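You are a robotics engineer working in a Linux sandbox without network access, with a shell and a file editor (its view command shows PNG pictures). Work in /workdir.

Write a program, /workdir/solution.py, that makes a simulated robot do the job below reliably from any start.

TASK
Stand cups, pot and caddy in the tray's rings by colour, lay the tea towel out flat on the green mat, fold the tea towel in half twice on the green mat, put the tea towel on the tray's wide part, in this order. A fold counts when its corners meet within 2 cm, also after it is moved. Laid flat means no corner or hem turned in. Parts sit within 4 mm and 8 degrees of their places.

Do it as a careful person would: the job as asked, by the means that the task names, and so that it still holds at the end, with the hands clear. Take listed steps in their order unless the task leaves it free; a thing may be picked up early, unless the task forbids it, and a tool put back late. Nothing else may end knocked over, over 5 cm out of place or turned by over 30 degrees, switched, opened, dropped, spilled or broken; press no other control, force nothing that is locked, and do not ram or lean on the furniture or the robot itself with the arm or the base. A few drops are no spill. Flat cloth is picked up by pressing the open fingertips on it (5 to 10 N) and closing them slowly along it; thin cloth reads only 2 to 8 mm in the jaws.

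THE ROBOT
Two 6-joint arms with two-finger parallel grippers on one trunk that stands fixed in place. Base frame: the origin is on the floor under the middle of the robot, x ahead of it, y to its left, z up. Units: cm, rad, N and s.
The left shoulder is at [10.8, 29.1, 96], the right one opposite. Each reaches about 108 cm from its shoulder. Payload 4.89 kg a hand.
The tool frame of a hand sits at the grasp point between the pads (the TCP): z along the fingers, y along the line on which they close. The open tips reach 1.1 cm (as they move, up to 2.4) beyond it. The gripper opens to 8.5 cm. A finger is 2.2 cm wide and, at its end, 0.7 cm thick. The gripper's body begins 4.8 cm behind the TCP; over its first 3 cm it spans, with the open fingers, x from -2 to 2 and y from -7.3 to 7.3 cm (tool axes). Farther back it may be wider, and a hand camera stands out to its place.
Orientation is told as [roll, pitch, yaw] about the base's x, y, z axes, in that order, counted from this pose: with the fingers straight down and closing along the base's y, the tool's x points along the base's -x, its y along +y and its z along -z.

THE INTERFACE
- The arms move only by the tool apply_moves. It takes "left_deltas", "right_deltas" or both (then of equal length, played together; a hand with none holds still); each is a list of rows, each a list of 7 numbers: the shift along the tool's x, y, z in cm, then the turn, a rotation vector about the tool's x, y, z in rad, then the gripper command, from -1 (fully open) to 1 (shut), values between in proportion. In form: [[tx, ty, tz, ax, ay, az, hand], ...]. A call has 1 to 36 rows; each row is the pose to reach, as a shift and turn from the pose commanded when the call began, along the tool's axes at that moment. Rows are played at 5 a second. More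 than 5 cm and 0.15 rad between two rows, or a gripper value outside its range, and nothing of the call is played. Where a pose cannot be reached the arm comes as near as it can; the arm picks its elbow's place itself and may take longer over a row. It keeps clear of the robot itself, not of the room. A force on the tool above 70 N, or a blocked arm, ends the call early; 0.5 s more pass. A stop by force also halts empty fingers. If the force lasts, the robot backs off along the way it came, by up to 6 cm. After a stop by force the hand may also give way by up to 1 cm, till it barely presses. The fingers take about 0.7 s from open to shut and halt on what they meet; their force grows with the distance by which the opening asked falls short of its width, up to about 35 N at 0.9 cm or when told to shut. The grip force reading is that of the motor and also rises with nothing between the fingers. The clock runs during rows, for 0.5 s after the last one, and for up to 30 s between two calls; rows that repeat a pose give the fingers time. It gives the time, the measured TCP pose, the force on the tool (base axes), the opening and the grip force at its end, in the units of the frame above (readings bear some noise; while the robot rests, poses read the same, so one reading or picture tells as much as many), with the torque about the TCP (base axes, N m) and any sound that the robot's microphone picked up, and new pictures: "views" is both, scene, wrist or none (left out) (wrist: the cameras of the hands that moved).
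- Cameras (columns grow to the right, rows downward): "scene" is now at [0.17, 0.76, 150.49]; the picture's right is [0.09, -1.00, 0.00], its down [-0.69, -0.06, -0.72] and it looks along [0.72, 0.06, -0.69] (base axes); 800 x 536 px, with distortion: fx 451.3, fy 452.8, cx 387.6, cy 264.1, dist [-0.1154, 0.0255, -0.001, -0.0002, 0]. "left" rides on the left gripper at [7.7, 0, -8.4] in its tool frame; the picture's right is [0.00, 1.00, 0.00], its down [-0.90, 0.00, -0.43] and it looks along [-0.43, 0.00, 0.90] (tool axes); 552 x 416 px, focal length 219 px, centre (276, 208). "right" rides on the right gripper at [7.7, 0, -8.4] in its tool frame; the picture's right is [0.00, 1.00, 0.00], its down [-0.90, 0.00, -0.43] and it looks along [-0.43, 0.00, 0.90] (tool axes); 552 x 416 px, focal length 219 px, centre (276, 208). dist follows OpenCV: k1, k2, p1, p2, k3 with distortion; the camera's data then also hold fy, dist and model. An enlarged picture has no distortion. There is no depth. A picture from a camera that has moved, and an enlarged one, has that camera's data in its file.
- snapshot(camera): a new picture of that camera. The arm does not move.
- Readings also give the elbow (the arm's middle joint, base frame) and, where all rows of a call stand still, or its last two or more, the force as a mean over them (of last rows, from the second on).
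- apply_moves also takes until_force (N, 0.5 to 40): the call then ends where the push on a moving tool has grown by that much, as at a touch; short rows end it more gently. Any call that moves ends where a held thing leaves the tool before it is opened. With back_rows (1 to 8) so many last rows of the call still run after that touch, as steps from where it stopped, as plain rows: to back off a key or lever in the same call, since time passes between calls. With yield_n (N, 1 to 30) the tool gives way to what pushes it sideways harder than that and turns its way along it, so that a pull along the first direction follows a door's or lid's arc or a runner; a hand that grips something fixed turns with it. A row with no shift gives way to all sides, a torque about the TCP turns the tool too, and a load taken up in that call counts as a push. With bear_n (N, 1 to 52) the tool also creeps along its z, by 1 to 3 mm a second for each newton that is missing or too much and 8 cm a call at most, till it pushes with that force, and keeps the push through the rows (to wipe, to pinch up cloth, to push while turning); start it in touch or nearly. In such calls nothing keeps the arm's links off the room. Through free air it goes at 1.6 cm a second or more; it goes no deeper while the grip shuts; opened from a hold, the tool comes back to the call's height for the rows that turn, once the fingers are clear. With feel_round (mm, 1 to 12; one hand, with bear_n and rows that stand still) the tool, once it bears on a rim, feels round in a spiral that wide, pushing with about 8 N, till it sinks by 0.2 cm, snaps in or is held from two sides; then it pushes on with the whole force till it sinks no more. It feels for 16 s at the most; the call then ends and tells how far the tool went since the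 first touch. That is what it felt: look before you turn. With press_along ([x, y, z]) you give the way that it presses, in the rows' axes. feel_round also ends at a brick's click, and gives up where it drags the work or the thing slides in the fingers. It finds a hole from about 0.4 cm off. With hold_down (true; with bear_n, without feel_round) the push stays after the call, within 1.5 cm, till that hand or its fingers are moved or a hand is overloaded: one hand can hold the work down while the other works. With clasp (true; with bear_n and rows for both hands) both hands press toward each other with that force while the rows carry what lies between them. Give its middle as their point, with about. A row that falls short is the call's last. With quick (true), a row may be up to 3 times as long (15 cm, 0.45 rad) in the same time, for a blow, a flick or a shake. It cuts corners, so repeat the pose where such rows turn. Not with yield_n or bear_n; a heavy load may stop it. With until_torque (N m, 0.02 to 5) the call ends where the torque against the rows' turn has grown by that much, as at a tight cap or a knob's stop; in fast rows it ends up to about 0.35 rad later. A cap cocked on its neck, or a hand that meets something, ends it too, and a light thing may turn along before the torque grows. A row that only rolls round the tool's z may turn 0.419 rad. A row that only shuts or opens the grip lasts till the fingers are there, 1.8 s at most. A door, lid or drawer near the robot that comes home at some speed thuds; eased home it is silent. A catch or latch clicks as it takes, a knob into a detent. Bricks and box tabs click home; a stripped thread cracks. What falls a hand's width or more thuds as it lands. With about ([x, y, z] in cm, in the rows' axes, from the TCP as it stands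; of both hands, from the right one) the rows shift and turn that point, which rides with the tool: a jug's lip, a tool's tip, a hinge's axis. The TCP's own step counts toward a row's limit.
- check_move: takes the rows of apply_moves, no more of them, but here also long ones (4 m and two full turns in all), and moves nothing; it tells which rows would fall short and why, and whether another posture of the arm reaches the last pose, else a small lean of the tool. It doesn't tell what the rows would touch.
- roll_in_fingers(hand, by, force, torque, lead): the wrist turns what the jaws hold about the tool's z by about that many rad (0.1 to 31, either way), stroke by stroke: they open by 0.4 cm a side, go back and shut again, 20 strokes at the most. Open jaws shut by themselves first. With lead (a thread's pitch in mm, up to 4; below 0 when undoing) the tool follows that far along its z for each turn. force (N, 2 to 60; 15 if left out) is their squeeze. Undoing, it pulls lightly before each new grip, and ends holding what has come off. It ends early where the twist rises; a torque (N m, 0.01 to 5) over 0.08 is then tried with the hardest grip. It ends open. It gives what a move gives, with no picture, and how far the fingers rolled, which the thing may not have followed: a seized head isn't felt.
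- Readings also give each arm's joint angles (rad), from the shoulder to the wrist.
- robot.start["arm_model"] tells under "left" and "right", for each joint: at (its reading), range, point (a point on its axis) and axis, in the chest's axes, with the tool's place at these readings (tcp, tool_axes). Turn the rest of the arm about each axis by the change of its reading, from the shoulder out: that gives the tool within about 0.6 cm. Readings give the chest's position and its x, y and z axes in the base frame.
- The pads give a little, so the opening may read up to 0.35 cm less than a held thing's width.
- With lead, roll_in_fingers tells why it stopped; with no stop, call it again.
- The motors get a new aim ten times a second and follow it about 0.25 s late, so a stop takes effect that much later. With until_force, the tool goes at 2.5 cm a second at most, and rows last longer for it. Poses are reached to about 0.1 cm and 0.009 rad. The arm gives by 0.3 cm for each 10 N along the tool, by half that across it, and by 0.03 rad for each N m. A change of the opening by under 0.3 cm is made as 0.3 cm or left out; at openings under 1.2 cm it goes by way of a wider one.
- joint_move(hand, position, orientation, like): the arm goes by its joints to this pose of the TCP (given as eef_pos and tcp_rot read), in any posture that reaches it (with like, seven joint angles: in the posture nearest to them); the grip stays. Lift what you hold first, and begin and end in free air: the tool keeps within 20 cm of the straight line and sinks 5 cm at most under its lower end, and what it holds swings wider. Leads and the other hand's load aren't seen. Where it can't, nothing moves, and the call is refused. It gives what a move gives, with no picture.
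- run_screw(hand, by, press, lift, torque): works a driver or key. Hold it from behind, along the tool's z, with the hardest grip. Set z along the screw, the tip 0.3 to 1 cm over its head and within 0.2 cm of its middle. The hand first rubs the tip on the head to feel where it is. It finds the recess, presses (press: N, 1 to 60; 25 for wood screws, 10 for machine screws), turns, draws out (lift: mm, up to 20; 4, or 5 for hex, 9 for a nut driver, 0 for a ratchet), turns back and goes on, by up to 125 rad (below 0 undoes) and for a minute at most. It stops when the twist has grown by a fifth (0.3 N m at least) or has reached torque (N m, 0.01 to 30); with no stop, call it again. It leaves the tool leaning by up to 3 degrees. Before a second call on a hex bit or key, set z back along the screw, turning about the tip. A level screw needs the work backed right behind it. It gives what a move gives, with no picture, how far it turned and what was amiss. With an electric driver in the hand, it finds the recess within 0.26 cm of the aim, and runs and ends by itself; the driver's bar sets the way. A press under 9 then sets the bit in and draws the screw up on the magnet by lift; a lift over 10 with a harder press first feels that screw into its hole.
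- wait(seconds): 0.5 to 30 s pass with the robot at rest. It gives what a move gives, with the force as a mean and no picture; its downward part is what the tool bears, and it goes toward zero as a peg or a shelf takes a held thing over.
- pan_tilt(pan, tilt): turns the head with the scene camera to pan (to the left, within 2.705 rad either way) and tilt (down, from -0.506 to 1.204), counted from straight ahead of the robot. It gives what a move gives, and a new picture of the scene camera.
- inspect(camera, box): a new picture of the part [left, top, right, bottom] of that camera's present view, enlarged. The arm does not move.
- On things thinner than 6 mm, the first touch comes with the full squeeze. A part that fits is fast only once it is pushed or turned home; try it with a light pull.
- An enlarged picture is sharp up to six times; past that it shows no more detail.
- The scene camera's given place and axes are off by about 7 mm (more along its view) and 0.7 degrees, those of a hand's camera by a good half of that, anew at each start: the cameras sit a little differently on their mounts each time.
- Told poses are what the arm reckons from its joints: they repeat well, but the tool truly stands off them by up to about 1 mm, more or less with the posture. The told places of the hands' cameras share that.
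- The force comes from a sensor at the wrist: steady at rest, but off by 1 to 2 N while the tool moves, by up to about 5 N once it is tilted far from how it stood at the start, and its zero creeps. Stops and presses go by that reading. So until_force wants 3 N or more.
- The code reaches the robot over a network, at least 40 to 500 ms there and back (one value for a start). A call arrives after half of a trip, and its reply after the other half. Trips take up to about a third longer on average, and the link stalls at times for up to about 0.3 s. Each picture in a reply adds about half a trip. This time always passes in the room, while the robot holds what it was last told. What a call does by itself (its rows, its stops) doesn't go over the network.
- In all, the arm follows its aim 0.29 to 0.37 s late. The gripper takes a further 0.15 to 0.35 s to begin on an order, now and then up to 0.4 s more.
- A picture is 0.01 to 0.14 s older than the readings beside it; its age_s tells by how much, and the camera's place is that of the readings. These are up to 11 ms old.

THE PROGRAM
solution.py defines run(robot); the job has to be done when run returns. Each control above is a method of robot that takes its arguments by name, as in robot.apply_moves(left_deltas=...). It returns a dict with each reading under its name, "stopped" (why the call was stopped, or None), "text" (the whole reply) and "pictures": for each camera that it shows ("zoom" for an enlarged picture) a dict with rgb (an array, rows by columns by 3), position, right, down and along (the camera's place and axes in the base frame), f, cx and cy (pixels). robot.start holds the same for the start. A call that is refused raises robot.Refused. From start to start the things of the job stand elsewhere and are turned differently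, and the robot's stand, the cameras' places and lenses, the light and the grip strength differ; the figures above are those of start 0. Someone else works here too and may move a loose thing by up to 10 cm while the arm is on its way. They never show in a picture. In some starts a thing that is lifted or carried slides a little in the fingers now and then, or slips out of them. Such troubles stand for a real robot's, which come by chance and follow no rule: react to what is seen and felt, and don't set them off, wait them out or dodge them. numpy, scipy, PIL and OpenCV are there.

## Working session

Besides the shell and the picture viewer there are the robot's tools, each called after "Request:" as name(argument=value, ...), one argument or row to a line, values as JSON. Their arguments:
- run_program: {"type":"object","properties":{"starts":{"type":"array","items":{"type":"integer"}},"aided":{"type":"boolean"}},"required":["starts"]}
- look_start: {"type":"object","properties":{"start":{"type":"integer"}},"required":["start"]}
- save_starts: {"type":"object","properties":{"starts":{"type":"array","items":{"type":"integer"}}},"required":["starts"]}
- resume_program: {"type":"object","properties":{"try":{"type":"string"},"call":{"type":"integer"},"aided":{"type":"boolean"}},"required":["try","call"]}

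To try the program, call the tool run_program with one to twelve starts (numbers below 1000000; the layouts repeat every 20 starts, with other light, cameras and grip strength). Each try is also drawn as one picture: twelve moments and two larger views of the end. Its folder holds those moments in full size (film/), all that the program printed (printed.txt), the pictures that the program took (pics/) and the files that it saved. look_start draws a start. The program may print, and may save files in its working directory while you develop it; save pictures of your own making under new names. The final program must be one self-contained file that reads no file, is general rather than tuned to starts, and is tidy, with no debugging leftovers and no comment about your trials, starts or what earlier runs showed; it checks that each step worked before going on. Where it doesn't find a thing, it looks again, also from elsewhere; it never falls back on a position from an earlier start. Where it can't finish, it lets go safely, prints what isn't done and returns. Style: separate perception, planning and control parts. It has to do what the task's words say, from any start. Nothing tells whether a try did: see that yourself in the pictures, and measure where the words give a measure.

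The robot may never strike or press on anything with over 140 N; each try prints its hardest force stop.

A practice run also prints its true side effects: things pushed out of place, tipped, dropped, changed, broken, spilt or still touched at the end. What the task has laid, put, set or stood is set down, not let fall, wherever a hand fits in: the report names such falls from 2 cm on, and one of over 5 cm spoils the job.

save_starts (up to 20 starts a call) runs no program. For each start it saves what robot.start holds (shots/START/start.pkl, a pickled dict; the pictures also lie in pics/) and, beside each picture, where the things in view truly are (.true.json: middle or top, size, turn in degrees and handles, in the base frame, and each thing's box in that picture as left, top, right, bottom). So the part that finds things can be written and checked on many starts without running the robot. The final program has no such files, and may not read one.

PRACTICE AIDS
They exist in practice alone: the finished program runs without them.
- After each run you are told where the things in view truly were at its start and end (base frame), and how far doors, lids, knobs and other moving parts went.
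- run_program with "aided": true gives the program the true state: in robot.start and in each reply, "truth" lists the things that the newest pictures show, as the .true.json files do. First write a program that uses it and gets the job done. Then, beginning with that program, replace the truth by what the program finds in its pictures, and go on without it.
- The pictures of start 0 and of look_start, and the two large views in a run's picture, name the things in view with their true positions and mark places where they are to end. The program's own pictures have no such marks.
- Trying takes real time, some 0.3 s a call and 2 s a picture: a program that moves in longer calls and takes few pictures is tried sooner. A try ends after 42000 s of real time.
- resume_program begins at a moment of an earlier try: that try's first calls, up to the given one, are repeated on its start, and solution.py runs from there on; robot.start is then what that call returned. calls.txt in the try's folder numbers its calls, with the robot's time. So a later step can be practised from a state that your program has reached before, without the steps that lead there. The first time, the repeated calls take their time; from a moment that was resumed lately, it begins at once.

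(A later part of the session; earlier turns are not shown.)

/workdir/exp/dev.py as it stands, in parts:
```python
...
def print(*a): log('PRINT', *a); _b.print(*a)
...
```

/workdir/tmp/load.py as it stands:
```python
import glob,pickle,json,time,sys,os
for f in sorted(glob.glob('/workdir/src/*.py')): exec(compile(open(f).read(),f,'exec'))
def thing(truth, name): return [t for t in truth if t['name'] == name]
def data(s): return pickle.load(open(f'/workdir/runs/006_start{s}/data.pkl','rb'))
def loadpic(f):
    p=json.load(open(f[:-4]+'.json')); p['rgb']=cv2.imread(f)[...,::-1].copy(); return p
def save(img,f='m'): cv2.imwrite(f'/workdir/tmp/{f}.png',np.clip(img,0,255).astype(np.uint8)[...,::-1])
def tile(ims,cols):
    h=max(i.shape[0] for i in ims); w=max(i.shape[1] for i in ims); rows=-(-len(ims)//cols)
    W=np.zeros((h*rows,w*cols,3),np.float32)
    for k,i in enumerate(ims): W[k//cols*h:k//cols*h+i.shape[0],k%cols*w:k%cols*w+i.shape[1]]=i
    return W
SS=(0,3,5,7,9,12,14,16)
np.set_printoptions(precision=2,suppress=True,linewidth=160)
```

Request:
run_program(
  starts=[268,269,270,271,272,273,274,275,276,277,278,279],
)

```text
start 268: the program ran to its end; ended at 582 s after 215 calls; force stops 0; side effects: none; picture: runs/059_start268/film.png
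truly, at the start (base frame, cm): tea tray middle [95.0, 36.5, 73.0], turned -2.0 degrees; small tea cup middle [70.3, 14.6, 74.6], turned -85.0 degrees; small tea cup middle [91.6, 15.4, 74.6], turned -61.0 degrees; sugar pot middle [62.1, 15.7, 74.8], turned -108.0 degrees; tea caddy middle [78.6, 16.0, 74.8], turned -102.0 degrees; tea towel middle [66.1, 34.8, 73.9], its own corners [[65.0, 47.8, 72.1], [60.9, 38.8, 72.1], [73.4, 20.2, 72.1], [62.1, 32.3, 73.1]], 21% lying open; green mat top [84.0, -15.2, 72.0], turned -90.0 degrees; tray's wide part top [98.8, 36.4, 72.6], turned -2.0 degrees
truly, at the end (base frame, cm): tea tray middle [95.0, 36.5, 73.0], turned -2.0 degrees; small tea cup middle [84.4, 26.7, 75.2], turned -85.0 degrees; small tea cup middle [84.8, 33.4, 75.2], turned -61.0 degrees; sugar pot middle [85.0, 40.3, 75.4], turned -108.0 degrees; tea caddy middle [85.3, 47.0, 75.4], turned -103.0 degrees; tea towel middle [98.9, 36.1, 73.0], its own corners [[105.9, 25.4, 73.0], [104.4, 25.3, 72.9], [105.3, 25.2, 72.7], [104.7, 25.1, 73.2]], 26% lying open; green mat top [84.0, -15.2, 72.0], turned -90.0 degrees; tray's wide part top [98.8, 36.4, 72.6], turned -2.0 degrees; folded yellow t-shirt middle [68.8, -61.4, 75.1], turned 1.0 degrees; folded yellow t-shirt middle [68.5, -61.6, 73.0], turned -1.0 degrees; microfibre cloth middle [65.1, 82.9, 74.3], its own corners [[47.4, 98.7, 74.3], [49.5, 66.4, 74.3], [81.8, 67.8, 74.4], [79.7, 100.0, 74.3]], 100% lying open
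Done.

start 269: the program ran to its end; ended at 1129 s after 453 calls; force stops 0; side effects: none; picture: runs/059_start269/film.png
truly, at the start (base frame, cm): tea tray middle [94.0, 41.1, 73.0], turned 3.0 degrees; small tea cup middle [68.6, 22.0, 74.6], turned -72.0 degrees; small tea cup middle [93.5, 18.1, 74.6], turned -96.0 degrees; sugar pot middle [60.3, 10.0, 74.8], turned -10.0 degrees; tea caddy middle [83.6, 20.4, 74.8], turned -89.0 degrees; tea towel middle [69.6, 41.0, 73.9], its own corners [[70.2, 53.2, 72.3], [64.8, 45.5, 72.1], [73.7, 26.6, 72.1], [63.7, 36.0, 72.8]], 18% lying open; green mat top [84.0, -10.2, 72.0], turned -90.0 degrees; tray's wide part top [97.7, 41.3, 72.6], turned 3.0 degrees; microfibre cloth middle [65.1, 87.9, 74.3], its own corners [[47.4, 103.7, 74.3], [49.5, 71.4, 74.3], [81.8, 72.8, 74.4], [79.7, 105.0, 74.3]], 100% lying open; teapot lid middle [92.9, 80.3, 86.9], turned 110.0 degrees
truly, at the end (base frame, cm): tea tray middle [94.0, 41.1, 73.0], turned 3.0 degrees; small tea cup middle [84.3, 30.3, 75.2], turned -72.0 degrees; small tea cup middle [84.0, 37.2, 75.2], turned -96.0 degrees; sugar pot middle [83.7, 44.0, 75.4], turned -10.0 degrees; tea caddy middle [83.3, 50.7, 75.4], turned -89.0 degrees; tea towel middle [98.2, 41.3, 73.0], its own corners [[105.2, 31.2, 73.3], [105.1, 30.9, 72.7], [105.4, 31.0, 72.9], [106.0, 31.8, 72.8]], 26% lying open; green mat top [84.0, -10.2, 72.0], turned -90.0 degrees; tray's wide part top [97.7, 41.3, 72.6], turned 3.0 degrees; folded yellow t-shirt middle [68.8, -56.4, 75.1], turned 1.0 degrees; folded yellow t-shirt middle [68.5, -56.6, 73.0], turned -1.0 degrees; microfibre cloth middle [65.1, 87.9, 74.3], its own corners [[47.4, 103.7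, 74.3], [49.5, 71.4, 74.3], [81.8, 72.8, 74.4], [79.7, 105.0, 74.3]], 100% lying open
Done.

start 270: the program ran to its end; ended at 606 s after 230 calls; force stops 0; side effects: none; picture: runs/059_start270/film.png
truly, at the start (base frame, cm): tea tray middle [90.9, 41.0, 73.0], turned -1.0 degrees; small tea cup middle [68.2, 19.9, 74.6], turned 127.0 degrees; small tea cup middle [91.5, 19.6, 74.6], turned -125.0 degrees; sugar pot middle [58.5, 18.9, 74.8], turned 42.0 degrees; tea caddy middle [81.9, 18.2, 74.8], turned -30.0 degrees; tea towel middle [63.6, 41.1, 74.0], its own corners [[62.1, 53.9, 72.1], [58.8, 45.1, 72.1], [70.5, 28.8, 72.1], [58.1, 37.0, 73.8]], 22% lying open; green mat top [84.0, -10.2, 72.0], turned -90.0 degrees; tray's wide part top [94.6, 41.0, 72.6], turned -1.0 degrees
truly, at the end (base frame, cm): tea tray middle [90.9, 41.0, 73.0], turned -1.0 degrees; small tea cup middle [80.6, 30.9, 75.2], turned 127.0 degrees; small tea cup middle [80.7, 37.7, 75.2], turned -126.0 degrees; sugar pot middle [80.8, 44.6, 75.4], turned 43.0 degrees; tea caddy middle [80.9, 51.3, 75.4], turned -30.0 degrees; tea towel middle [94.9, 40.7, 73.0], its own corners [[102.0, 29.9, 73.0], [101.1, 30.0, 72.9], [101.6, 29.9, 72.7], [100.7, 30.0, 73.2]], 26% lying open; green mat top [84.0, -10.2, 72.0], turned -90.0 degrees; tray's wide part top [94.6, 41.0, 72.6], turned -1.0 degrees; folded yellow t-shirt middle [68.8, -56.4, 75.1], turned 1.0 degrees; folded yellow t-shirt middle [68.5, -56.6, 73.0], turned -1.0 degrees; microfibre cloth middle [65.1, 87.9, 74.3], its own corners [[47.4, 103.7, 74.3], [49.5, 71.4, 74.3], [81.8, 72.8, 74.4], [79.7, 105.0, 74.3]], 100% lying open
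truly, parts that move: window handle turns from 0 (shut) to 90 (open) degrees: 0 at the start, 0 to 0 on the way, 0 at the end
Done.

start 271: the program ran to its end; ended at 754 s after 311 calls; force stops 0; side effects: none; picture: runs/059_start271/film.png
truly, at the start (base frame, cm): tea tray middle [92.0, 37.3, 73.0], turned 4.0 degrees; small tea cup middle [66.8, 13.4, 74.6], turned -167.0 degrees; small tea cup middle [84.0, 16.7, 74.6], turned -153.0 degrees; sugar pot middle [54.8, 21.5, 74.8], turned -93.0 degrees; tea caddy middle [74.4, 13.0, 74.8], turned -94.0 degrees; tea towel middle [62.6, 38.7, 74.2], its own corners [[66.4, 49.4, 72.1], [59.5, 45.0, 72.1], [64.0, 23.4, 73.6], [61.5, 36.6, 77.8]], 19% lying open; green mat top [79.0, -15.2, 72.0], turned -90.0 degrees; tray's wide part top [95.7, 37.5, 72.6], turned 4.0 degrees
truly, at the end (base frame, cm): tea tray middle [92.0, 37.3, 73.0], turned 4.0 degrees; small tea cup middle [82.5, 26.6, 75.2], turned -164.0 degrees; small tea cup middle [82.0, 33.3, 75.2], turned -152.0 degrees; sugar pot middle [81.6, 40.0, 75.4], turned -87.0 degrees; tea caddy middle [81.3, 46.9, 75.4], turned -98.0 degrees; tea towel middle [96.0, 37.5, 73.0], its own corners [[103.8, 27.4, 73.2], [103.4, 27.5, 72.9], [103.6, 27.4, 72.7], [103.0, 27.3, 73.3]], 26% lying open; green mat top [79.0, -15.2, 72.0], turned -90.0 degrees; tray's wide part top [95.7, 37.5, 72.6], turned 4.0 degrees; folded yellow t-shirt middle [63.8, -61.4, 75.1], turned 1.0 degrees; folded yellow t-shirt middle [63.5, -61.6, 73.0], turned -1.0 degrees; microfibre cloth middle [60.1, 82.9, 74.3], its own corners [[42.4, 98.7, 74.3], [44.5, 66.4, 74.3], [76.8, 67.8, 74.4], [74.7, 100.0, 74.3]], 100% lying open
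Looking again: stopped in row 6 (left hand): the held thing left the tool; the commanded pose is now the measured one.
Looking again: the towel is not between the fingers.
Done.

start 272: the program ran to its end; ended at 773 s after 295 calls; force stops 0; side effects: none; picture: runs/059_start272/film.png
truly, at the start (base frame, cm): tea tray middle [92.1, 35.1, 73.0], turned -174.0 degrees; small tea cup middle [71.8, 16.8, 74.6], turned -85.0 degrees; small tea cup middle [93.1, 14.6, 74.6], turned 79.0 degrees; sugar pot middle [61.6, 15.9, 74.8], turned -38.0 degrees; tea caddy middle [79.7, 14.8, 74.8], turned -91.0 degrees; tea towel middle [64.2, 35.3, 74.0], its own corners [[63.6, 48.1, 72.2], [58.5, 40.0, 72.1], [68.4, 21.0, 72.1], [63.8, 31.2, 76.1]], 19% lying open; green mat top [84.0, -15.2, 72.0], turned -90.0 degrees; tray's wide part top [88.4, 34.7, 72.6], turned -174.0 degrees
truly, at the end (base frame, cm): tea tray middle [92.1, 35.1, 73.0], turned -174.0 degrees; small tea cup middle [100.9, 46.4, 75.2], turned -85.0 degrees; small tea cup middle [101.6, 39.6, 75.2], turned 78.0 degrees; sugar pot middle [102.4, 32.9, 75.4], turned -38.0 degrees; tea caddy middle [103.3, 26.0, 75.4], turned -91.0 degrees; tea towel middle [88.1, 34.6, 73.0], its own corners [[95.7, 24.8, 73.4], [95.8, 24.9, 72.7], [95.9, 24.8, 73.1], [96.8, 25.2, 73.4]], 27% lying open; green mat top [84.0, -15.2, 72.0], turned -90.0 degrees; tray's wide part top [88.4, 34.7, 72.6], turned -174.0 degrees; folded yellow t-shirt middle [68.8, -61.4, 75.1], turned 1.0 degrees; folded yellow t-shirt middle [68.5, -61.6, 73.0], turned -1.0 degrees; microfibre cloth middle [65.1, 82.9, 74.3], its own corners [[47.4, 98.7, 74.3], [49.5, 66.4, 74.3], [81.8, 67.8,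 74.4], [79.7, 100.0, 74.3]], 100% lying open
truly, parts that move: window handle turns from 0 (shut) to 90 (open) degrees: 0 at the start, 0 to 0 on the way, 0 at the end
Done.

start 273: the program ran to its end; ended at 579 s after 220 calls; force stops 0; side effects: none; picture: runs/059_start273/film.png
truly, at the start (base frame, cm): tea tray middle [92.2, 35.3, 73.0], turned -3.0 degrees; small tea cup middle [68.4, 17.4, 74.6], turned -155.0 degrees; small tea cup middle [87.7, 14.7, 74.6], turned -93.0 degrees; sugar pot middle [58.3, 22.1, 74.8], turned -144.0 degrees; tea caddy middle [77.4, 15.3, 74.8], turned -88.0 degrees; tea towel middle [67.8, 36.7, 73.8], its own corners [[66.5, 49.4, 72.2], [62.0, 41.7, 72.1], [73.2, 22.4, 72.1], [63.9, 30.4, 74.0]], 19% lying open; green mat top [84.0, -15.2, 72.0], turned -90.0 degrees; tray's wide part top [95.9, 35.1, 72.6], turned -3.0 degrees
truly, at the end (base frame, cm): tea tray middle [92.2, 35.3, 73.0], turned -3.0 degrees; small tea cup middle [81.9, 32.3, 75.2], turned -155.0 degrees; small tea cup middle [81.5, 25.5, 75.2], turned -92.0 degrees; sugar pot middle [82.2, 39.2, 75.4], turned -144.0 degrees; tea caddy middle [82.6, 46.0, 75.4], turned -88.0 degrees; tea towel middle [96.5, 35.1, 73.0], its own corners [[103.3, 24.3, 73.1], [102.3, 24.4, 72.9], [102.9, 24.1, 72.7], [102.0, 24.3, 73.3]], 27% lying open; green mat top [84.0, -15.2, 72.0], turned -90.0 degrees; tray's wide part top [95.9, 35.1, 72.6], turned -3.0 degrees; folded yellow t-shirt middle [68.8, -61.4, 75.1], turned 1.0 degrees; folded yellow t-shirt middle [68.5, -61.6, 73.0], turned -1.0 degrees; microfibre cloth middle [65.1, 82.9, 74.3], its own corners [[47.4, 98.7, 74.3], [49.5, 66.4, 74.3], [81.8, 67.8,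 74.4], [79.7, 100.0, 74.3]], 100% lying open
truly, parts that move: window handle turns from 0 (shut) to 90 (open) degrees: 0 at the start, 0 to 0 on the way, 0 at the end
Done.

start 274: the program ran to its end; ended at 911 s after 319 calls; force stops 0; side effects: none; picture: runs/059_start274/film.png
truly, at the start (base frame, cm): tea tray middle [97.4, 33.9, 73.0], turned -172.0 degrees; small tea cup middle [70.0, 8.6, 74.6], turned -100.0 degrees; small tea cup middle [100.8, 8.0, 74.6], turned -52.0 degrees; sugar pot middle [60.7, 8.7, 74.8], turned -104.0 degrees; tea caddy middle [83.4, 12.1, 74.8], turned -80.0 degrees; tea towel middle [64.4, 33.1, 74.2], its own corners [[65.9, 44.4, 72.1], [59.7, 38.7, 72.1], [69.9, 19.7, 72.2], [67.9, 27.8, 73.5]], 20% lying open; green mat top [84.0, -20.2, 72.0], turned -90.0 degrees; tray's wide part top [93.7, 33.4, 72.6], turned -172.0 degrees
truly, at the end (base frame, cm): tea tray middle [97.4, 33.9, 73.0], turned -172.0 degrees; small tea cup middle [106.8, 38.8, 75.2], turned -100.0 degrees; small tea cup middle [105.9, 45.5, 75.2], turned -52.0 degrees; sugar pot middle [107.7, 32.0, 75.4], turned -103.0 degrees; tea caddy middle [108.7, 25.2, 75.4], turned -81.0 degrees; tea towel middle [93.3, 32.9, 73.0], its own corners [[101.6, 23.5, 73.2], [100.8, 22.9, 72.8], [101.1, 22.9, 72.7], [100.6, 23.1, 73.3]], 26% lying open; green mat top [84.0, -20.2, 72.0], turned -90.0 degrees; tray's wide part top [93.7, 33.4, 72.6], turned -172.0 degrees; microfibre cloth middle [65.1, 77.9, 74.3], its own corners [[47.4, 93.7, 74.3], [49.5, 61.4, 74.3], [81.8, 62.8, 74.4], [79.7, 95.0, 74.3]], 100% lying open; folded yellow t-shirt middle [68.8, -66.4, 75.1], turned 1.0 degrees; folded yellow t-shirt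 middle [68.5, -66.6, 73.0], turned -1.0 degrees
Done.

start 275: the program ran to its end; ended at 1281 s after 481 calls; force stops 0; side effects: none; picture: runs/059_start275/film.png
truly, at the start (base frame, cm): tea tray middle [91.6, 26.4, 73.0], turned 3.0 degrees; small tea cup middle [70.6, 5.5, 74.6], turned -68.0 degrees; small tea cup middle [89.1, 4.9, 74.6], turned -69.0 degrees; sugar pot middle [60.0, 4.1, 74.8], turned -88.0 degrees; tea caddy middle [81.2, 6.3, 74.8], turned -90.0 degrees; tea towel middle [66.7, 28.5, 74.0], its own corners [[68.6, 39.7, 72.1], [62.7, 33.1, 72.1], [71.3, 13.9, 72.1], [61.3, 25.7, 74.1]], 20% lying open; green mat top [84.0, -25.2, 72.0], turned -90.0 degrees; tray's wide part top [95.4, 26.6, 72.6], turned 3.0 degrees
truly, at the end (base frame, cm): tea tray middle [91.6, 26.4, 73.0], turned 3.0 degrees; small tea cup middle [81.9, 15.7, 75.2], turned -67.0 degrees; small tea cup middle [81.7, 22.5, 75.2], turned -78.0 degrees; sugar pot middle [81.3, 29.4, 75.4], turned -88.0 degrees; tea caddy middle [81.1, 36.1, 75.4], turned -90.0 degrees; tea towel middle [96.0, 26.1, 73.0], its own corners [[102.6, 15.7, 73.8], [103.1, 15.7, 72.7], [103.4, 15.7, 73.2], [102.9, 15.8, 73.8]], 26% lying open; green mat top [84.0, -25.2, 72.0], turned -90.0 degrees; tray's wide part top [95.4, 26.6, 72.6], turned 3.0 degrees; microfibre cloth middle [65.1, 72.9, 74.3], its own corners [[47.4, 88.7, 74.3], [49.5, 56.4, 74.3], [81.8, 57.8, 74.4], [79.7, 90.0, 74.3]], 100% lying open; folded yellow t-shirt middle [68.8, -71.4, 75.1], turned 1.0 degrees; folded yellow t-shirt middle [68.5, -71.6, 73.0], turned -1.0 degrees
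Looking again: the cup is no longer where it was.
Looking again: the towel is not between the fingers.
Looking again: the towel is not between the fingers.
Looking again: the towel is not between the fingers.
Looking again: a place on the towel is out of reach.
Done.

start 276: the program ran to its end; ended at 939 s after 309 calls; force stops 0; side effects: none; picture: runs/059_start276/film.png
truly, at the start (base frame, cm): tea tray middle [92.2, 36.1, 73.0], turned 80.0 degrees; small tea cup middle [66.0, 15.0, 74.6], turned -86.0 degrees; small tea cup middle [85.1, 14.3, 74.6], turned -77.0 degrees; sugar pot middle [55.5, 21.1, 74.8], turned -95.0 degrees; tea caddy middle [73.2, 14.1, 74.8], turned -92.0 degrees; tea towel middle [59.2, 38.7, 73.8], its own corners [[56.5, 51.0, 72.2], [52.1, 44.8, 72.1], [67.0, 25.7, 72.7], [67.3, 27.8, 72.2]], 25% lying open; green mat top [79.0, -15.2, 72.0], turned -90.0 degrees; tray's wide part top [92.9, 39.8, 72.6], turned 80.0 degrees
truly, at the end (base frame, cm): tea tray middle [92.7, 35.8, 73.0], turned 79.0 degrees; small tea cup middle [100.6, 24.1, 75.2], turned -115.0 degrees; small tea cup middle [94.0, 25.2, 75.2], turned -77.0 degrees; sugar pot middle [87.4, 26.5, 75.4], turned -96.0 degrees; tea caddy middle [80.8, 27.8, 75.4], turned -93.0 degrees; tea towel middle [93.1, 40.1, 72.9], its own corners [[81.5, 34.8, 73.0], [81.5, 35.1, 72.9], [81.5, 35.1, 72.7], [81.9, 36.0, 73.2]], 26% lying open; green mat top [79.0, -15.2, 72.0], turned -90.0 degrees; tray's wide part top [93.4, 39.5, 72.6], turned 79.0 degrees; folded yellow t-shirt middle [63.8, -61.4, 75.1], turned 1.0 degrees; folded yellow t-shirt middle [63.5, -61.6, 73.0], turned -1.0 degrees; microfibre cloth middle [60.1, 82.9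, 74.3], its own corners [[42.4, 98.7, 74.3], [44.5, 66.4, 74.3], [76.8, 67.8, 74.4], [74.7, 100.0, 74.3]], 100% lying open
truly, parts that move: window handle turns from 0 (shut) to 90 (open) degrees: 0 at the start, 0 to 0 on the way, 0 at the end
Looking again: stopped in row 7 (left hand): the held thing left the tool; the commanded pose is now the measured one.
Done.

start 277: the program ran to its end; ended at 1039 s after 368 calls; force stops 0; side effects: none; picture: runs/059_start277/film.png
truly, at the start (base frame, cm): tea tray middle [95.8, 24.4, 73.0], turned -92.0 degrees; small tea cup middle [70.5, 5.3, 74.6], turned -90.0 degrees; small tea cup middle [90.5, 3.4, 74.6], turned -65.0 degrees; sugar pot middle [62.7, 5.6, 74.8], turned -92.0 degrees; tea caddy middle [81.2, 3.5, 74.8], turned 44.0 degrees; tea towel middle [63.9, 26.6, 74.1], its own corners [[61.7, 40.2, 72.1], [57.3, 31.6, 72.1], [70.2, 13.3, 72.2], [72.6, 16.9, 72.1]], 24% lying open; green mat top [84.0, -25.2, 72.0], turned -90.0 degrees; tray's wide part top [95.7, 20.7, 72.6], turned -92.0 degrees
truly, at the end (base frame, cm): tea tray middle [95.8, 24.4, 73.0], turned -92.0 degrees; small tea cup middle [92.7, 34.6, 75.2], turned -90.0 degrees; small tea cup middle [85.9, 34.8, 75.2], turned -65.0 degrees; sugar pot middle [99.5, 34.5, 75.4], turned -92.0 degrees; tea caddy middle [106.4, 34.2, 75.4], turned 35.0 degrees; tea towel middle [96.2, 20.3, 73.0], its own corners [[85.8, 13.2, 73.4], [85.3, 14.2, 72.8], [85.4, 13.8, 72.7], [85.7, 14.5, 73.2]], 26% lying open; green mat top [84.0, -25.2, 72.0], turned -90.0 degrees; tray's wide part top [95.7, 20.7, 72.6], turned -92.0 degrees; microfibre cloth middle [65.1, 72.9, 74.3], its own corners [[47.4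, 88.7, 74.3], [49.5, 56.4, 74.3], [81.8, 57.8, 74.4], [79.7, 90.0, 74.3]], 100% lying open; folded yellow t-shirt middle [68.8, -71.4, 75.1], turned 1.0 degrees; folded yellow t-shirt middle [68.5, -71.6, 73.0], turned -1.0 degrees
truly, parts that move: window handle turns from 0 (shut) to 90 (open) degrees: 0 at the start, 0 to 0 on the way, 0 at the end
Done.

start 278: the program ran to its end; ended at 759 s after 301 calls; force stops 0; side effects: none; picture: runs/059_start278/film.png
truly, at the start (base frame, cm): tea tray middle [95.4, 30.6, 73.0], turned 1.0 degrees; small tea cup middle [72.0, 12.6, 74.6], turned -98.0 degrees; small tea cup middle [87.4, 10.6, 74.6], turned 123.0 degrees; sugar pot middle [61.2, 9.8, 74.8], turned 152.0 degrees; tea caddy middle [79.2, 11.2, 74.8], turned -92.0 degrees; tea towel middle [65.8, 32.4, 74.0], its own corners [[61.7, 44.5, 72.1], [60.0, 34.9, 72.1], [75.4, 20.4, 72.1], [62.5, 26.0, 72.1]], 19% lying open; green mat top [84.0, -20.2, 72.0], turned -90.0 degrees; tray's wide part top [99.2, 30.7, 72.6], turned 1.0 degrees
truly, at the end (base frame, cm): tea tray middle [95.4, 30.6, 73.0], turned 1.0 degrees; small tea cup middle [85.3, 27.2, 75.2], turned -116.0 degrees; small tea cup middle [85.4, 20.3, 75.2], turned 123.0 degrees; sugar pot middle [85.3, 34.0, 75.4], turned 151.0 degrees; tea caddy middle [85.3, 40.6, 75.4], turned -92.0 degrees; tea towel middle [99.7, 30.5, 73.0], its own corners [[107.0, 20.0, 73.2], [106.7, 20.2, 72.8], [106.7, 20.0, 72.7], [106.1, 19.9, 73.3]], 26% lying open; green mat top [84.0, -20.2, 72.0], turned -90.0 degrees; tray's wide part top [99.2, 30.7, 72.6], turned 1.0 degrees; microfibre cloth middle [65.1, 77.9, 74.3], its own corners [[47.4, 93.7, 74.3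], [49.5, 61.4, 74.3], [81.8, 62.8, 74.4], [79.7, 95.0, 74.3]], 100% lying open; folded yellow t-shirt middle [68.8, -66.4, 75.1], turned 1.0 degrees; folded yellow t-shirt middle [68.5, -66.6, 73.0], turned -1.0 degrees
Done.

start 279: the program ran to its end; ended at 631 s after 248 calls; force stops 0; side effects: none; picture: runs/059_start279/film.png
truly, at the start (base frame, cm): tea tray middle [87.9, 36.3, 73.0], turned 4.0 degrees; small tea cup middle [64.8, 13.1, 74.6], turned -96.0 degrees; small tea cup middle [86.3, 15.5, 74.6], turned 170.0 degrees; sugar pot middle [58.2, 20.8, 74.8], turned -97.0 degrees; tea caddy middle [78.4, 15.7, 74.8], turned -80.0 degrees; tea towel middle [62.6, 39.0, 74.1], its own corners [[57.5, 51.0, 72.1], [55.3, 44.6, 72.1], [70.4, 27.6, 74.8], [69.5, 28.8, 73.2]], 22% lying open; green mat top [79.0, -15.2, 72.0], turned -90.0 degrees; tray's wide part top [91.7, 36.5, 72.6], turned 4.0 degrees
truly, at the end (base frame, cm): tea tray middle [87.9, 36.3, 73.0], turned 4.0 degrees; small tea cup middle [78.5, 25.4, 75.2], turned -96.0 degrees; small tea cup middle [78.0, 32.2, 75.2], turned 161.0 degrees; sugar pot middle [77.6, 38.9, 75.4], turned -97.0 degrees; tea caddy middle [77.2, 45.7, 75.4], turned -79.0 degrees; tea towel middle [91.8, 36.1, 73.0], its own corners [[99.3, 26.0, 73.6], [98.9, 26.0, 72.9], [99.5, 25.9, 72.7], [98.3, 25.8, 73.6]], 26% lying open; green mat top [79.0, -15.2, 72.0], turned -90.0 degrees; tray's wide part top [91.7, 36.5, 72.6], turned 4.0 degrees; folded yellow t-shirt middle [63.8, -61.4, 75.1], turned 1.0 degrees; folded yellow t-shirt middle [63.5, -61.6, 73.0], turned -1.0 degrees; microfibre cloth middle [60.1, 82.9, 74.3], its own corners [[42.4, 98.7, 74.3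], [44.5, 66.4, 74.3], [76.8, 67.8, 74.4], [74.7, 100.0, 74.3]], 100% lying open
Done.
```

```bash
cd /workdir; ls runs/059_start268 runs/059_start268/film; ls runs/059_start268/pics | wc -l; cat > tmp/t160.py <<'E'
import numpy as np, itertools, math
D={
268:((95.0,36.5,-2),[(84.4,26.7),(84.8,33.4),(85.0,40.3),(85.3,47.0)],[[105.9,25.4,73.0],[104.4,25.3,72.9],[105.3,25.2,72.7],[104.7,25.1,73.2]],(98.9,36.1),(98.8,36.4)),
269:((94.0,41.1,3),[(84.3,30.3),(84.0,37.2),(83.7,44.0),(83.3,50.7)],[[105.2,31.2,73.3],[105.1,30.9,72.7],[105.4,31.0,72.9],[106.0,31.8,72.8]],(98.2,41.3),(97.7,41.3)),
270:((90.9,41.0,-1),[(80.6,30.9),(80.7,37.7),(80.8,44.6),(80.9,51.3)],[[102.0,29.9,73.0],[101.1,30.0,72.9],[101.6,29.9,72.7],[100.7,30.0,73.2]],(94.9,40.7),(94.6,41.0)),
271:((92.0,37.3,4),[(82.5,26.6),(82.0,33.3),(81.6,40.0),(81.3,46.9)],[[103.8,27.4,73.2],[103.4,27.5,72.9],[103.6,27.4,72.7],[103.0,27.3,73.3]],(96.0,37.5),(95.7,37.5)),
272:((92.1,35.1,-174),[(100.9,46.4),(101.6,39.6),(102.4,32.9),(103.3,26.0)],[[95.7,24.8,73.4],[95.8,24.9,72.7],[95.9,24.8,73.1],[96.8,25.2,73.4]],(88.1,34.6),(88.4,34.7)),
273:((92.2,35.3,-3),[(81.5,25.5),(81.9,32.3),(82.2,39.2),(82.6,46.0)],[[103.3,24.3,73.1],[102.3,24.4,72.9],[102.9,24.1,72.7],[102.0,24.3,73.3]],(96.5,35.1),(95.9,35.1)),
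274:((97.4,33.9,-172),[(105.9,45.5),(106.8,38.8),(107.7,32.0),(108.7,25.2)],[[101.6,23.5,73.2],[100.8,22.9,72.8],[101.1,22.9,72.7],[100.6,23.1,73.3]],(93.3,32.9),(93.7,33.4)),
275:((91.6,26.4,3),[(81.9,15.7),(81.7,22.5),(81.3,29.4),(81.1,36.1)],[[102.6,15.7,73.8],[103.1,15.7,72.7],[103.4,15.7,73.2],[102.9,15.8,73.8]],(96.0,26.1),(95.4,26.6)),
276:((92.7,35.8,79),[(100.6,24.1),(94.0,25.2),(87.4,26.5),(80.8,27.8)],[[81.5,34.8,73.0],[81.5,35.1,72.9],[81.5,35.1,72.7],[81.9,36.0,73.2]],(93.1,40.1),(93.4,39.5)),
277:((95.8,24.4,-92),[(85.9,34.8),(92.7,34.6),(99.5,34.5),(106.4,34.2)],[[85.8,13.2,73.4],[85.3,14.2,72.8],[85.4,13.8,72.7],[85.7,14.5,73.2]],(96.2,20.3),(95.7,20.7)),
278:((95.4,30.6,1),[(85.4,20.3),(85.3,27.2),(85.3,34.0),(85.3,40.6)],[[107.0,20.0,73.2],[106.7,20.2,72.8],[106.7,20.0,72.7],[106.1,19.9,73.3]],(99.7,30.5),(99.2,30.7)),
279:((87.9,36.3,4),[(78.5,25.4),(78.0,32.2),(77.6,38.9),(77.2,45.7)],[[99.3,26.0,73.6],[98.9,26.0,72.9],[99.5,25.9,72.7],[98.3,25.8,73.6]],(91.8,36.1),(91.7,36.5)),
}
for s,(t,th,c,m,w) in D.items():
    y=math.radians(t[2]); h=np.array([math.cos(y),math.sin(y)]); l=np.array([-h[1],h[0]])
    e=[np.linalg.norm(np.array(t[:2])-10.16*h+(i-1.5)*6.8*l-np.array(p)) for i,p in enumerate(th)]
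    c=np.array(c); sp=max(np.linalg.norm(a-b) for a,b in itertools.combinations(c,2))
    print(s,'seat',np.round(e,2),'spread',round(sp,2),'towel off',round(np.linalg.norm(np.subtract(m,w)),2))
E
python3 tmp/t160.py
```

```text
runs/059_start268:
calls.txt
film
film.png
pics
printed.txt
solution.py

runs/059_start268/film:
00_0s.png
01_26s.png
02_65s.png
03_92s.png
04_118s.png
05_147s.png
06_196s.png
07_241s.png
08_303s.png
09_377s.png
10_475s.png
11_582s.png
112
268 seat [0.1  0.09 0.06 0.11] spread 1.51 towel off 0.32
269 seat [0.12 0.04 0.04 0.06] spread 1.28 towel off 0.5
270 seat [0.09 0.08 0.02 0.08] spread 1.32 towel off 0.42
271 seat [0.2  0.14 0.03 0.2 ] spread 0.85 towel off 0.3
272 seat [0.26 0.26 0.2  0.03] spread 1.26 towel off 0.32
273 seat [0.15 0.14 0.04 0.02] spread 1.32 towel off 0.6
274 seat [0.17 0.22 0.24 0.18] spread 1.08 towel off 0.64
275 seat [0.09 0.07 0.14 0.19] spread 1.21 towel off 0.78
276 seat [0.28 0.1  0.03 0.06] spread 1.28 towel off 0.67
277 seat [0.13 0.09 0.08 0.05] spread 1.32 towel off 0.64
278 seat [0.08 0.18 0.21 0.24] spread 0.91 towel off 0.54
279 seat [0.03 0.   0.11 0.16] spread 1.5 towel off 0.41
```

View /workdir/runs/059_start275/film.png

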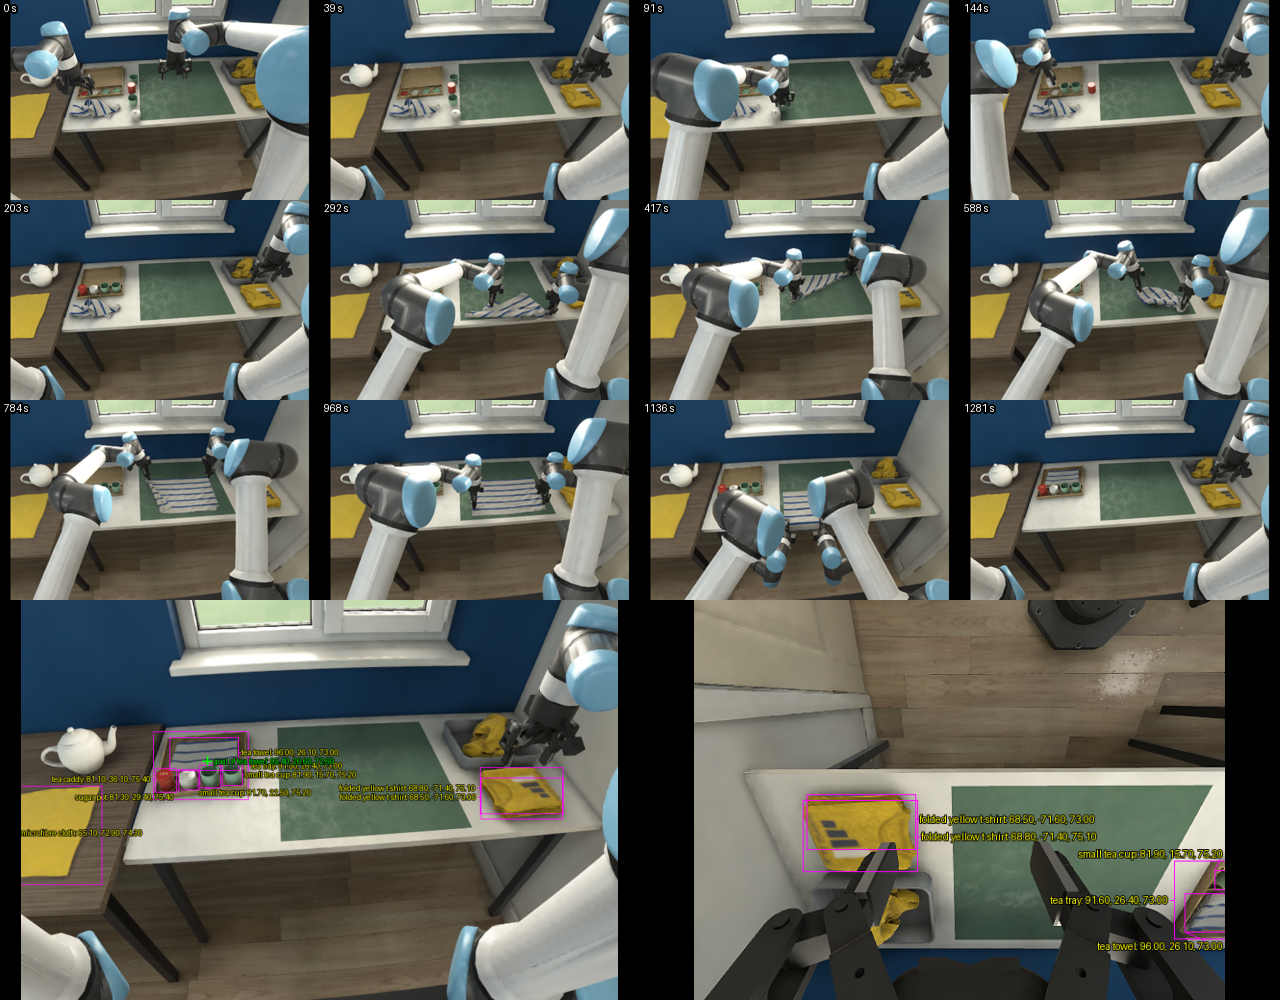

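View /workdir/runs/059_start276/film.png

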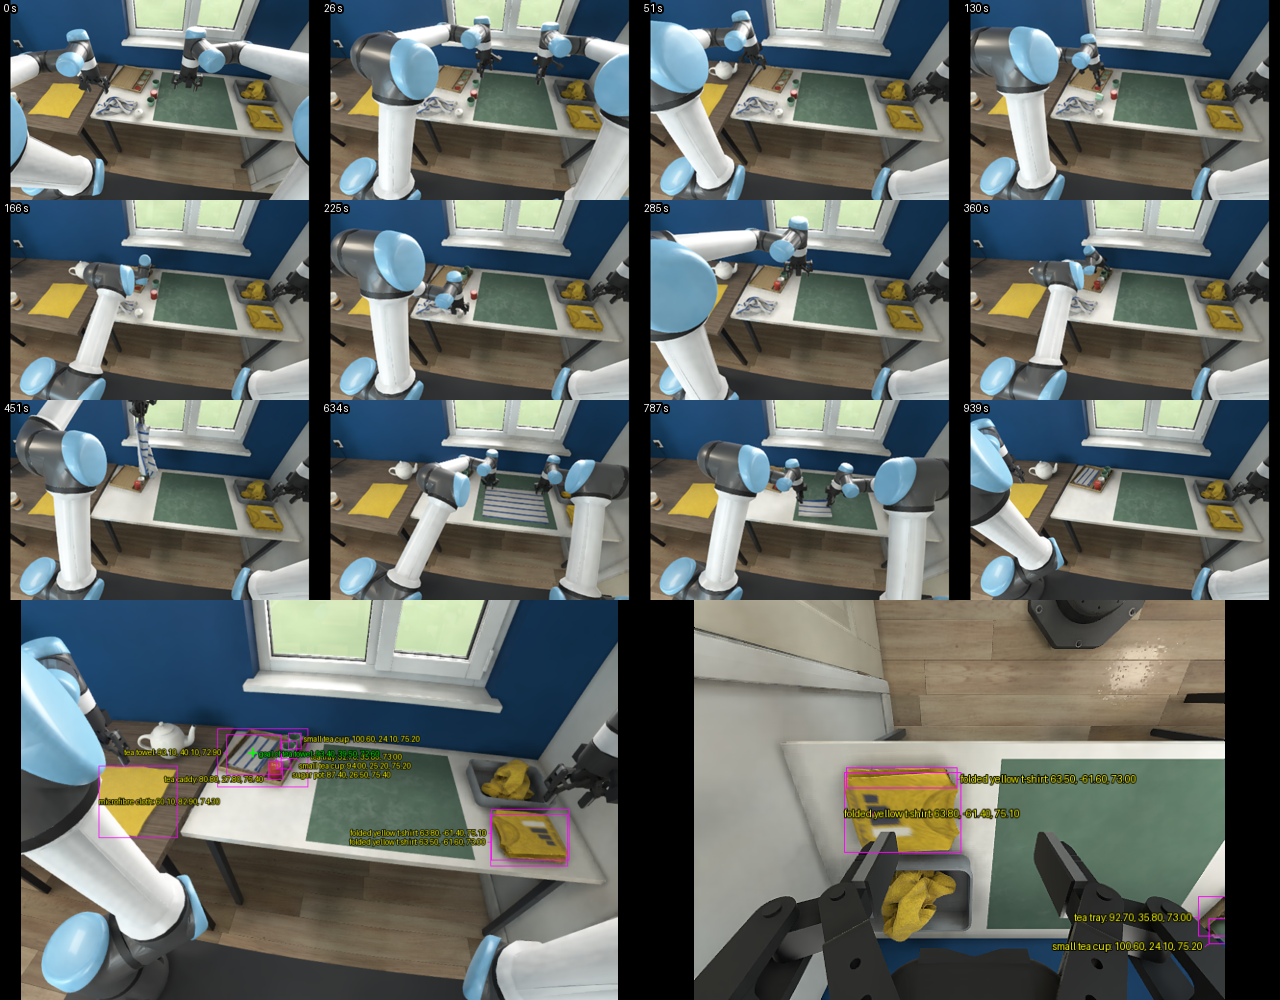

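```bash
cd /workdir && cat tmp/t145.py; ls runs/059_start268/pics | grep png | tr '\n' ' '; echo; cut -c1-110 runs/059_start268/calls.txt | sed -n 95,220p; sed -n '/^def spread_towel/,$p' solution.py | head -260
```

```text
exec(open('/workdir/tmp/load.py').read())
R=sys.argv[1]+'/pics/'; sel=[int(a) for a in sys.argv[3:]]
ns=sorted((int(f.split('_')[0]),f) for f in os.listdir(R) if f.endswith('png'))
ims=[]; cols=int(sys.argv[2])
for n,f in ns:
    if n not in sel: continue
    im=cv2.imread(R+f)[...,::-1]; s=(1800/cols)/im.shape[1]; im=cv2.resize(im,None,fx=s,fy=s,interpolation=cv2.INTER_AREA).copy()[:int(1350/cols)]
    cv2.putText(im,f[:-4],(3,14),0,0.5,(255,255,0),1); ims.append(im)
save(tile(ims,cols))
000_left.png 000_right.png 000_scene.png 002_right.png 005_scene.png 013_right.png 014_left.png 016_right.png 017_left.png 020_right.png 021_left.png 023_right.png 024_left.png 027_zoom.png 028_zoom.png 030_left.png 033_left.png 036_left.png 043_left.png 045_left.png 052_left.png 059_left.png 061_left.png 068_left.png 075_left.png 077_left.png 084_left.png 090_left.png 092_left.png 100_zoom.png 102_left.png 104_left.png 107_zoom.png 109_scene.png 111_left.png 113_left.png 126_zoom.png 140_zoom.png 147_zoom.png 148_zoom.png 155_zoom.png 156_zoom.png 167_zoom.png 168_zoom.png 180_zoom.png 197_zoom.png 206_zoom.png 207_zoom.png 214_zoom.png 216_zoom.png 218_zoom.png 225_zoom.png 249_zoom.png 251_zoom.png 253_left.png 255_left.png 
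95 232.1 s apply_moves
96 233.7 s apply_moves
97 235.7 s apply_moves
98 236.9 s apply_moves
99 241.4 s apply_moves
100 241.8 s inspect
101 246.0 s apply_moves
102 248.1 s apply_moves
103 253.5 s apply_moves
104 257.0 s apply_moves
105 259.9 s apply_moves
106 263.0 s apply_moves
107 267.5 s apply_moves
108 269.1 s apply_moves
109 271.1 s apply_moves
110 272.4 s apply_moves
111 276.1 s apply_moves
112 276.4 s inspect
113 280.0 s apply_moves
114 282.1 s apply_moves
115 286.1 s apply_moves
116 288.3 s apply_moves
117 291.5 s apply_moves
118 291.8 s inspect
119 292.3 s inspect
120 295.9 s apply_moves
121 298.1 s apply_moves
122 300.8 s apply_moves
123 302.9 s apply_moves
124 305.9 s apply_moves
125 306.2 s inspect
126 306.7 s inspect
127 310.4 s apply_moves
128 312.6 s apply_moves
129 316.8 s apply_moves
130 319.0 s apply_moves
131 324.0 s apply_moves
132 326.2 s apply_moves
133 330.0 s apply_moves
134 332.2 s apply_moves
135 335.4 s apply_moves
136 335.7 s inspect
137 336.2 s inspect
138 340.4 s apply_moves
139 342.5 s apply_moves
140 351.7 s apply_moves
141 356.5 s apply_moves
142 361.3 s apply_moves
143 363.1 s apply_moves
144 365.1 s apply_moves
145 366.9 s apply_moves
146 370.1 s apply_moves
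147 370.4 s inspect
148 373.3 s apply_moves
149 376.7 s apply_moves
150 378.9 s apply_moves
151 382.6 s apply_moves
152 384.8 s apply_moves
153 387.9 s apply_moves
154 390.1 s apply_moves
155 393.9 s apply_moves
156 396.0 s apply_moves
157 401.2 s apply_moves
158 403.3 s apply_moves
159 410.7 s apply_moves
160 412.8 s apply_moves
161 416.6 s apply_moves
162 416.9 s inspect
163 421.2 s apply_moves
164 424.8 s apply_moves
165 429.8 s apply_moves
166 433.3 s apply_moves
167 435.8 s apply_moves
168 438.1 s apply_moves
169 441.9 s apply_moves
170 442.2 s inspect
171 442.6 s inspect
172 446.8 s apply_moves
173 449.8 s apply_moves
174 454.2 s apply_moves
175 456.4 s apply_moves
176 460.4 s apply_moves
177 460.8 s inspect
178 463.7 s apply_moves
179 464.0 s inspect
180 467.7 s apply_moves
181 468.0 s inspect
182 473.1 s apply_moves
183 475.0 s apply_moves
184 481.2 s apply_moves
185 483.3 s apply_moves
186 487.9 s apply_moves
187 488.2 s inspect
188 491.6 s apply_moves
189 496.1 s apply_moves
190 497.5 s apply_moves
191 501.1 s apply_moves
192 505.6 s apply_moves
193 509.1 s apply_moves
194 513.9 s apply_moves
195 516.1 s apply_moves
196 518.1 s apply_moves
197 523.9 s apply_moves
198 529.7 s apply_moves
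199 532.4 s apply_moves
200 534.0 s apply_moves
201 535.9 s apply_moves
202 540.1 s apply_moves
203 548.3 s apply_moves
204 553.1 s apply_moves
205 555.1 s apply_moves
206 556.8 s apply_moves
207 559.1 s apply_moves
208 559.5 s inspect
209 563.2 s apply_moves
210 563.6 s inspect
211 566.7 s apply_moves
212 567.0 s snapshot
213 570.2 s apply_moves
214 570.6 s snapshot
215 581.5 s apply_moves
```

```bash
cd /workdir && cat > tmp/t161.py <<'E'
import os,sys,json,cv2,numpy as np
run=sys.argv[1]; starts=[int(a) for a in sys.argv[2:]]
MAT={}
for c,ls in (((79,-15.2),(1,3,11,16,19)),((89,-15.2),(0,4)),((84,-15.2),(2,8,12,13)),((84,-20.2),(5,6,7,14,18)),((84,-10.2),(9,10)),((84,-25.2),(15,17))):
    for l in ls: MAT[l]=c
def top(R,f,c,half=31,n=450):
    j=json.load(open(R+f[:-4]+'.json')); im=cv2.imread(R+f)
    g=np.linspace(half,-half,n); X,Y=np.meshgrid(c[0]+g,c[1]+g,indexing='ij')
    P=np.stack([X,Y,np.full_like(X,72.03)],-1)-np.array(j['position'])
    z=P@np.array(j['along']); u=j['f']*(P@np.array(j['right']))/z+j['cx']; v=j['f']*(P@np.array(j['down']))/z+j['cy']
    return cv2.remap(im,u.astype('f'),v.astype('f'),cv2.INTER_LINEAR)
flat=[];half=[]
for s in starts:
    R=f'runs/{run}_start{s}/pics/'; fs=sorted((f for f in os.listdir(R) if f.endswith('zoom.png')),key=lambda f:int(f.split('_')[0]))
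    tops=[top(R,f,MAT[s%20]) for f in fs]; sh=[]
    for t in tops:
        m=t[50:400,50:400].astype(float); valid=m.sum(2)>0
        green=(m[...,1]>m[...,2]*1.12)&(m[...,1]>m[...,0]*1.02)
        sh.append(((~green)&valid).mean() if valid.mean()>0.95 else 0)
    i=max(i for i,x in enumerate(sh) if x>0.44)
    k=min(k for k,x in enumerate(sh) if k>i and x>0)
    print(s,fs[i],fs[k],np.round(sh[i:],2))
    for L,q in ((flat,i),(half,k)):
        t=tops[q].copy(); cv2.putText(t,f'{s} {fs[q][:-9]}',(4,18),0,0.6,(0,255,255),2); L.append(t)
for name,L in (('flat',flat),('half',half)):
    while len(L)%4: L.append(L[0]*0)
    cv2.imwrite(f'tmp/{name}.png',np.vstack([np.hstack(L[i:i+4]) for i in range(0,len(L),4)]))
E
cat runs/059_start268/pics/180_zoom.json; python3 tmp/t161.py 059 $(seq 268 279)
```

```text
{"position": [65.43, -15.62, 122.52], "right": [-0.0031, 1.0, 0.004], "down": [0.8992, 0.001, 0.4377], "along": [0.4377, 0.0049, -0.8991], "f": 393.9, "cx": 283.2, "cy": 311.5, "age_s": 0.047}268 168_zoom.png 180_zoom.png [0.56 0.35 0.21 0.   0.   0.21 0.   0.   0.09 0.   0.  ]
269 421_zoom.png 432_zoom.png [0.56 0.37 0.2  0.   0.   0.22 0.   0.   0.08 0.   0.  ]
270 184_zoom.png 195_zoom.png [0.57 0.35 0.21 0.   0.   0.2  0.   0.   0.09 0.   0.  ]
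271 273_zoom.png 284_zoom.png [0.57 0.35 0.21 0.   0.   0.21 0.   0.   0.1  0.   0.  ]
272 260_zoom.png 271_zoom.png [0.56 0.36 0.19 0.   0.   0.2  0.   0.   0.08 0.   0.  ]
273 173_zoom.png 184_zoom.png [0.54 0.35 0.19 0.   0.   0.19 0.   0.   0.08 0.   0.  ]
274 284_zoom.png 295_zoom.png [0.53 0.36 0.2  0.   0.   0.2  0.   0.   0.09 0.   0.  ]
275 454_zoom.png 465_zoom.png [0.57 0.33 0.2  0.   0.   0.18 0.   0.   0.09 0.   0.  ]
276 267_zoom.png 278_zoom.png [0.56 0.36 0.2  0.   0.   0.22 0.   0.   0.09 0.   0.  ]
277 333_zoom.png 344_zoom.png [0.56 0.36 0.19 0.   0.   0.2  0.   0.   0.08 0.   0.  ]
278 263_zoom.png 275_zoom.png [0.57 0.36 0.19 0.   0.   0.22 0.   0.   0.08 0.   0.  ]
279 206_zoom.png 218_zoom.png [0.59 0.33 0.2  0.   0.   0.19 0.   0.   0.09 0.   0.  ]
```

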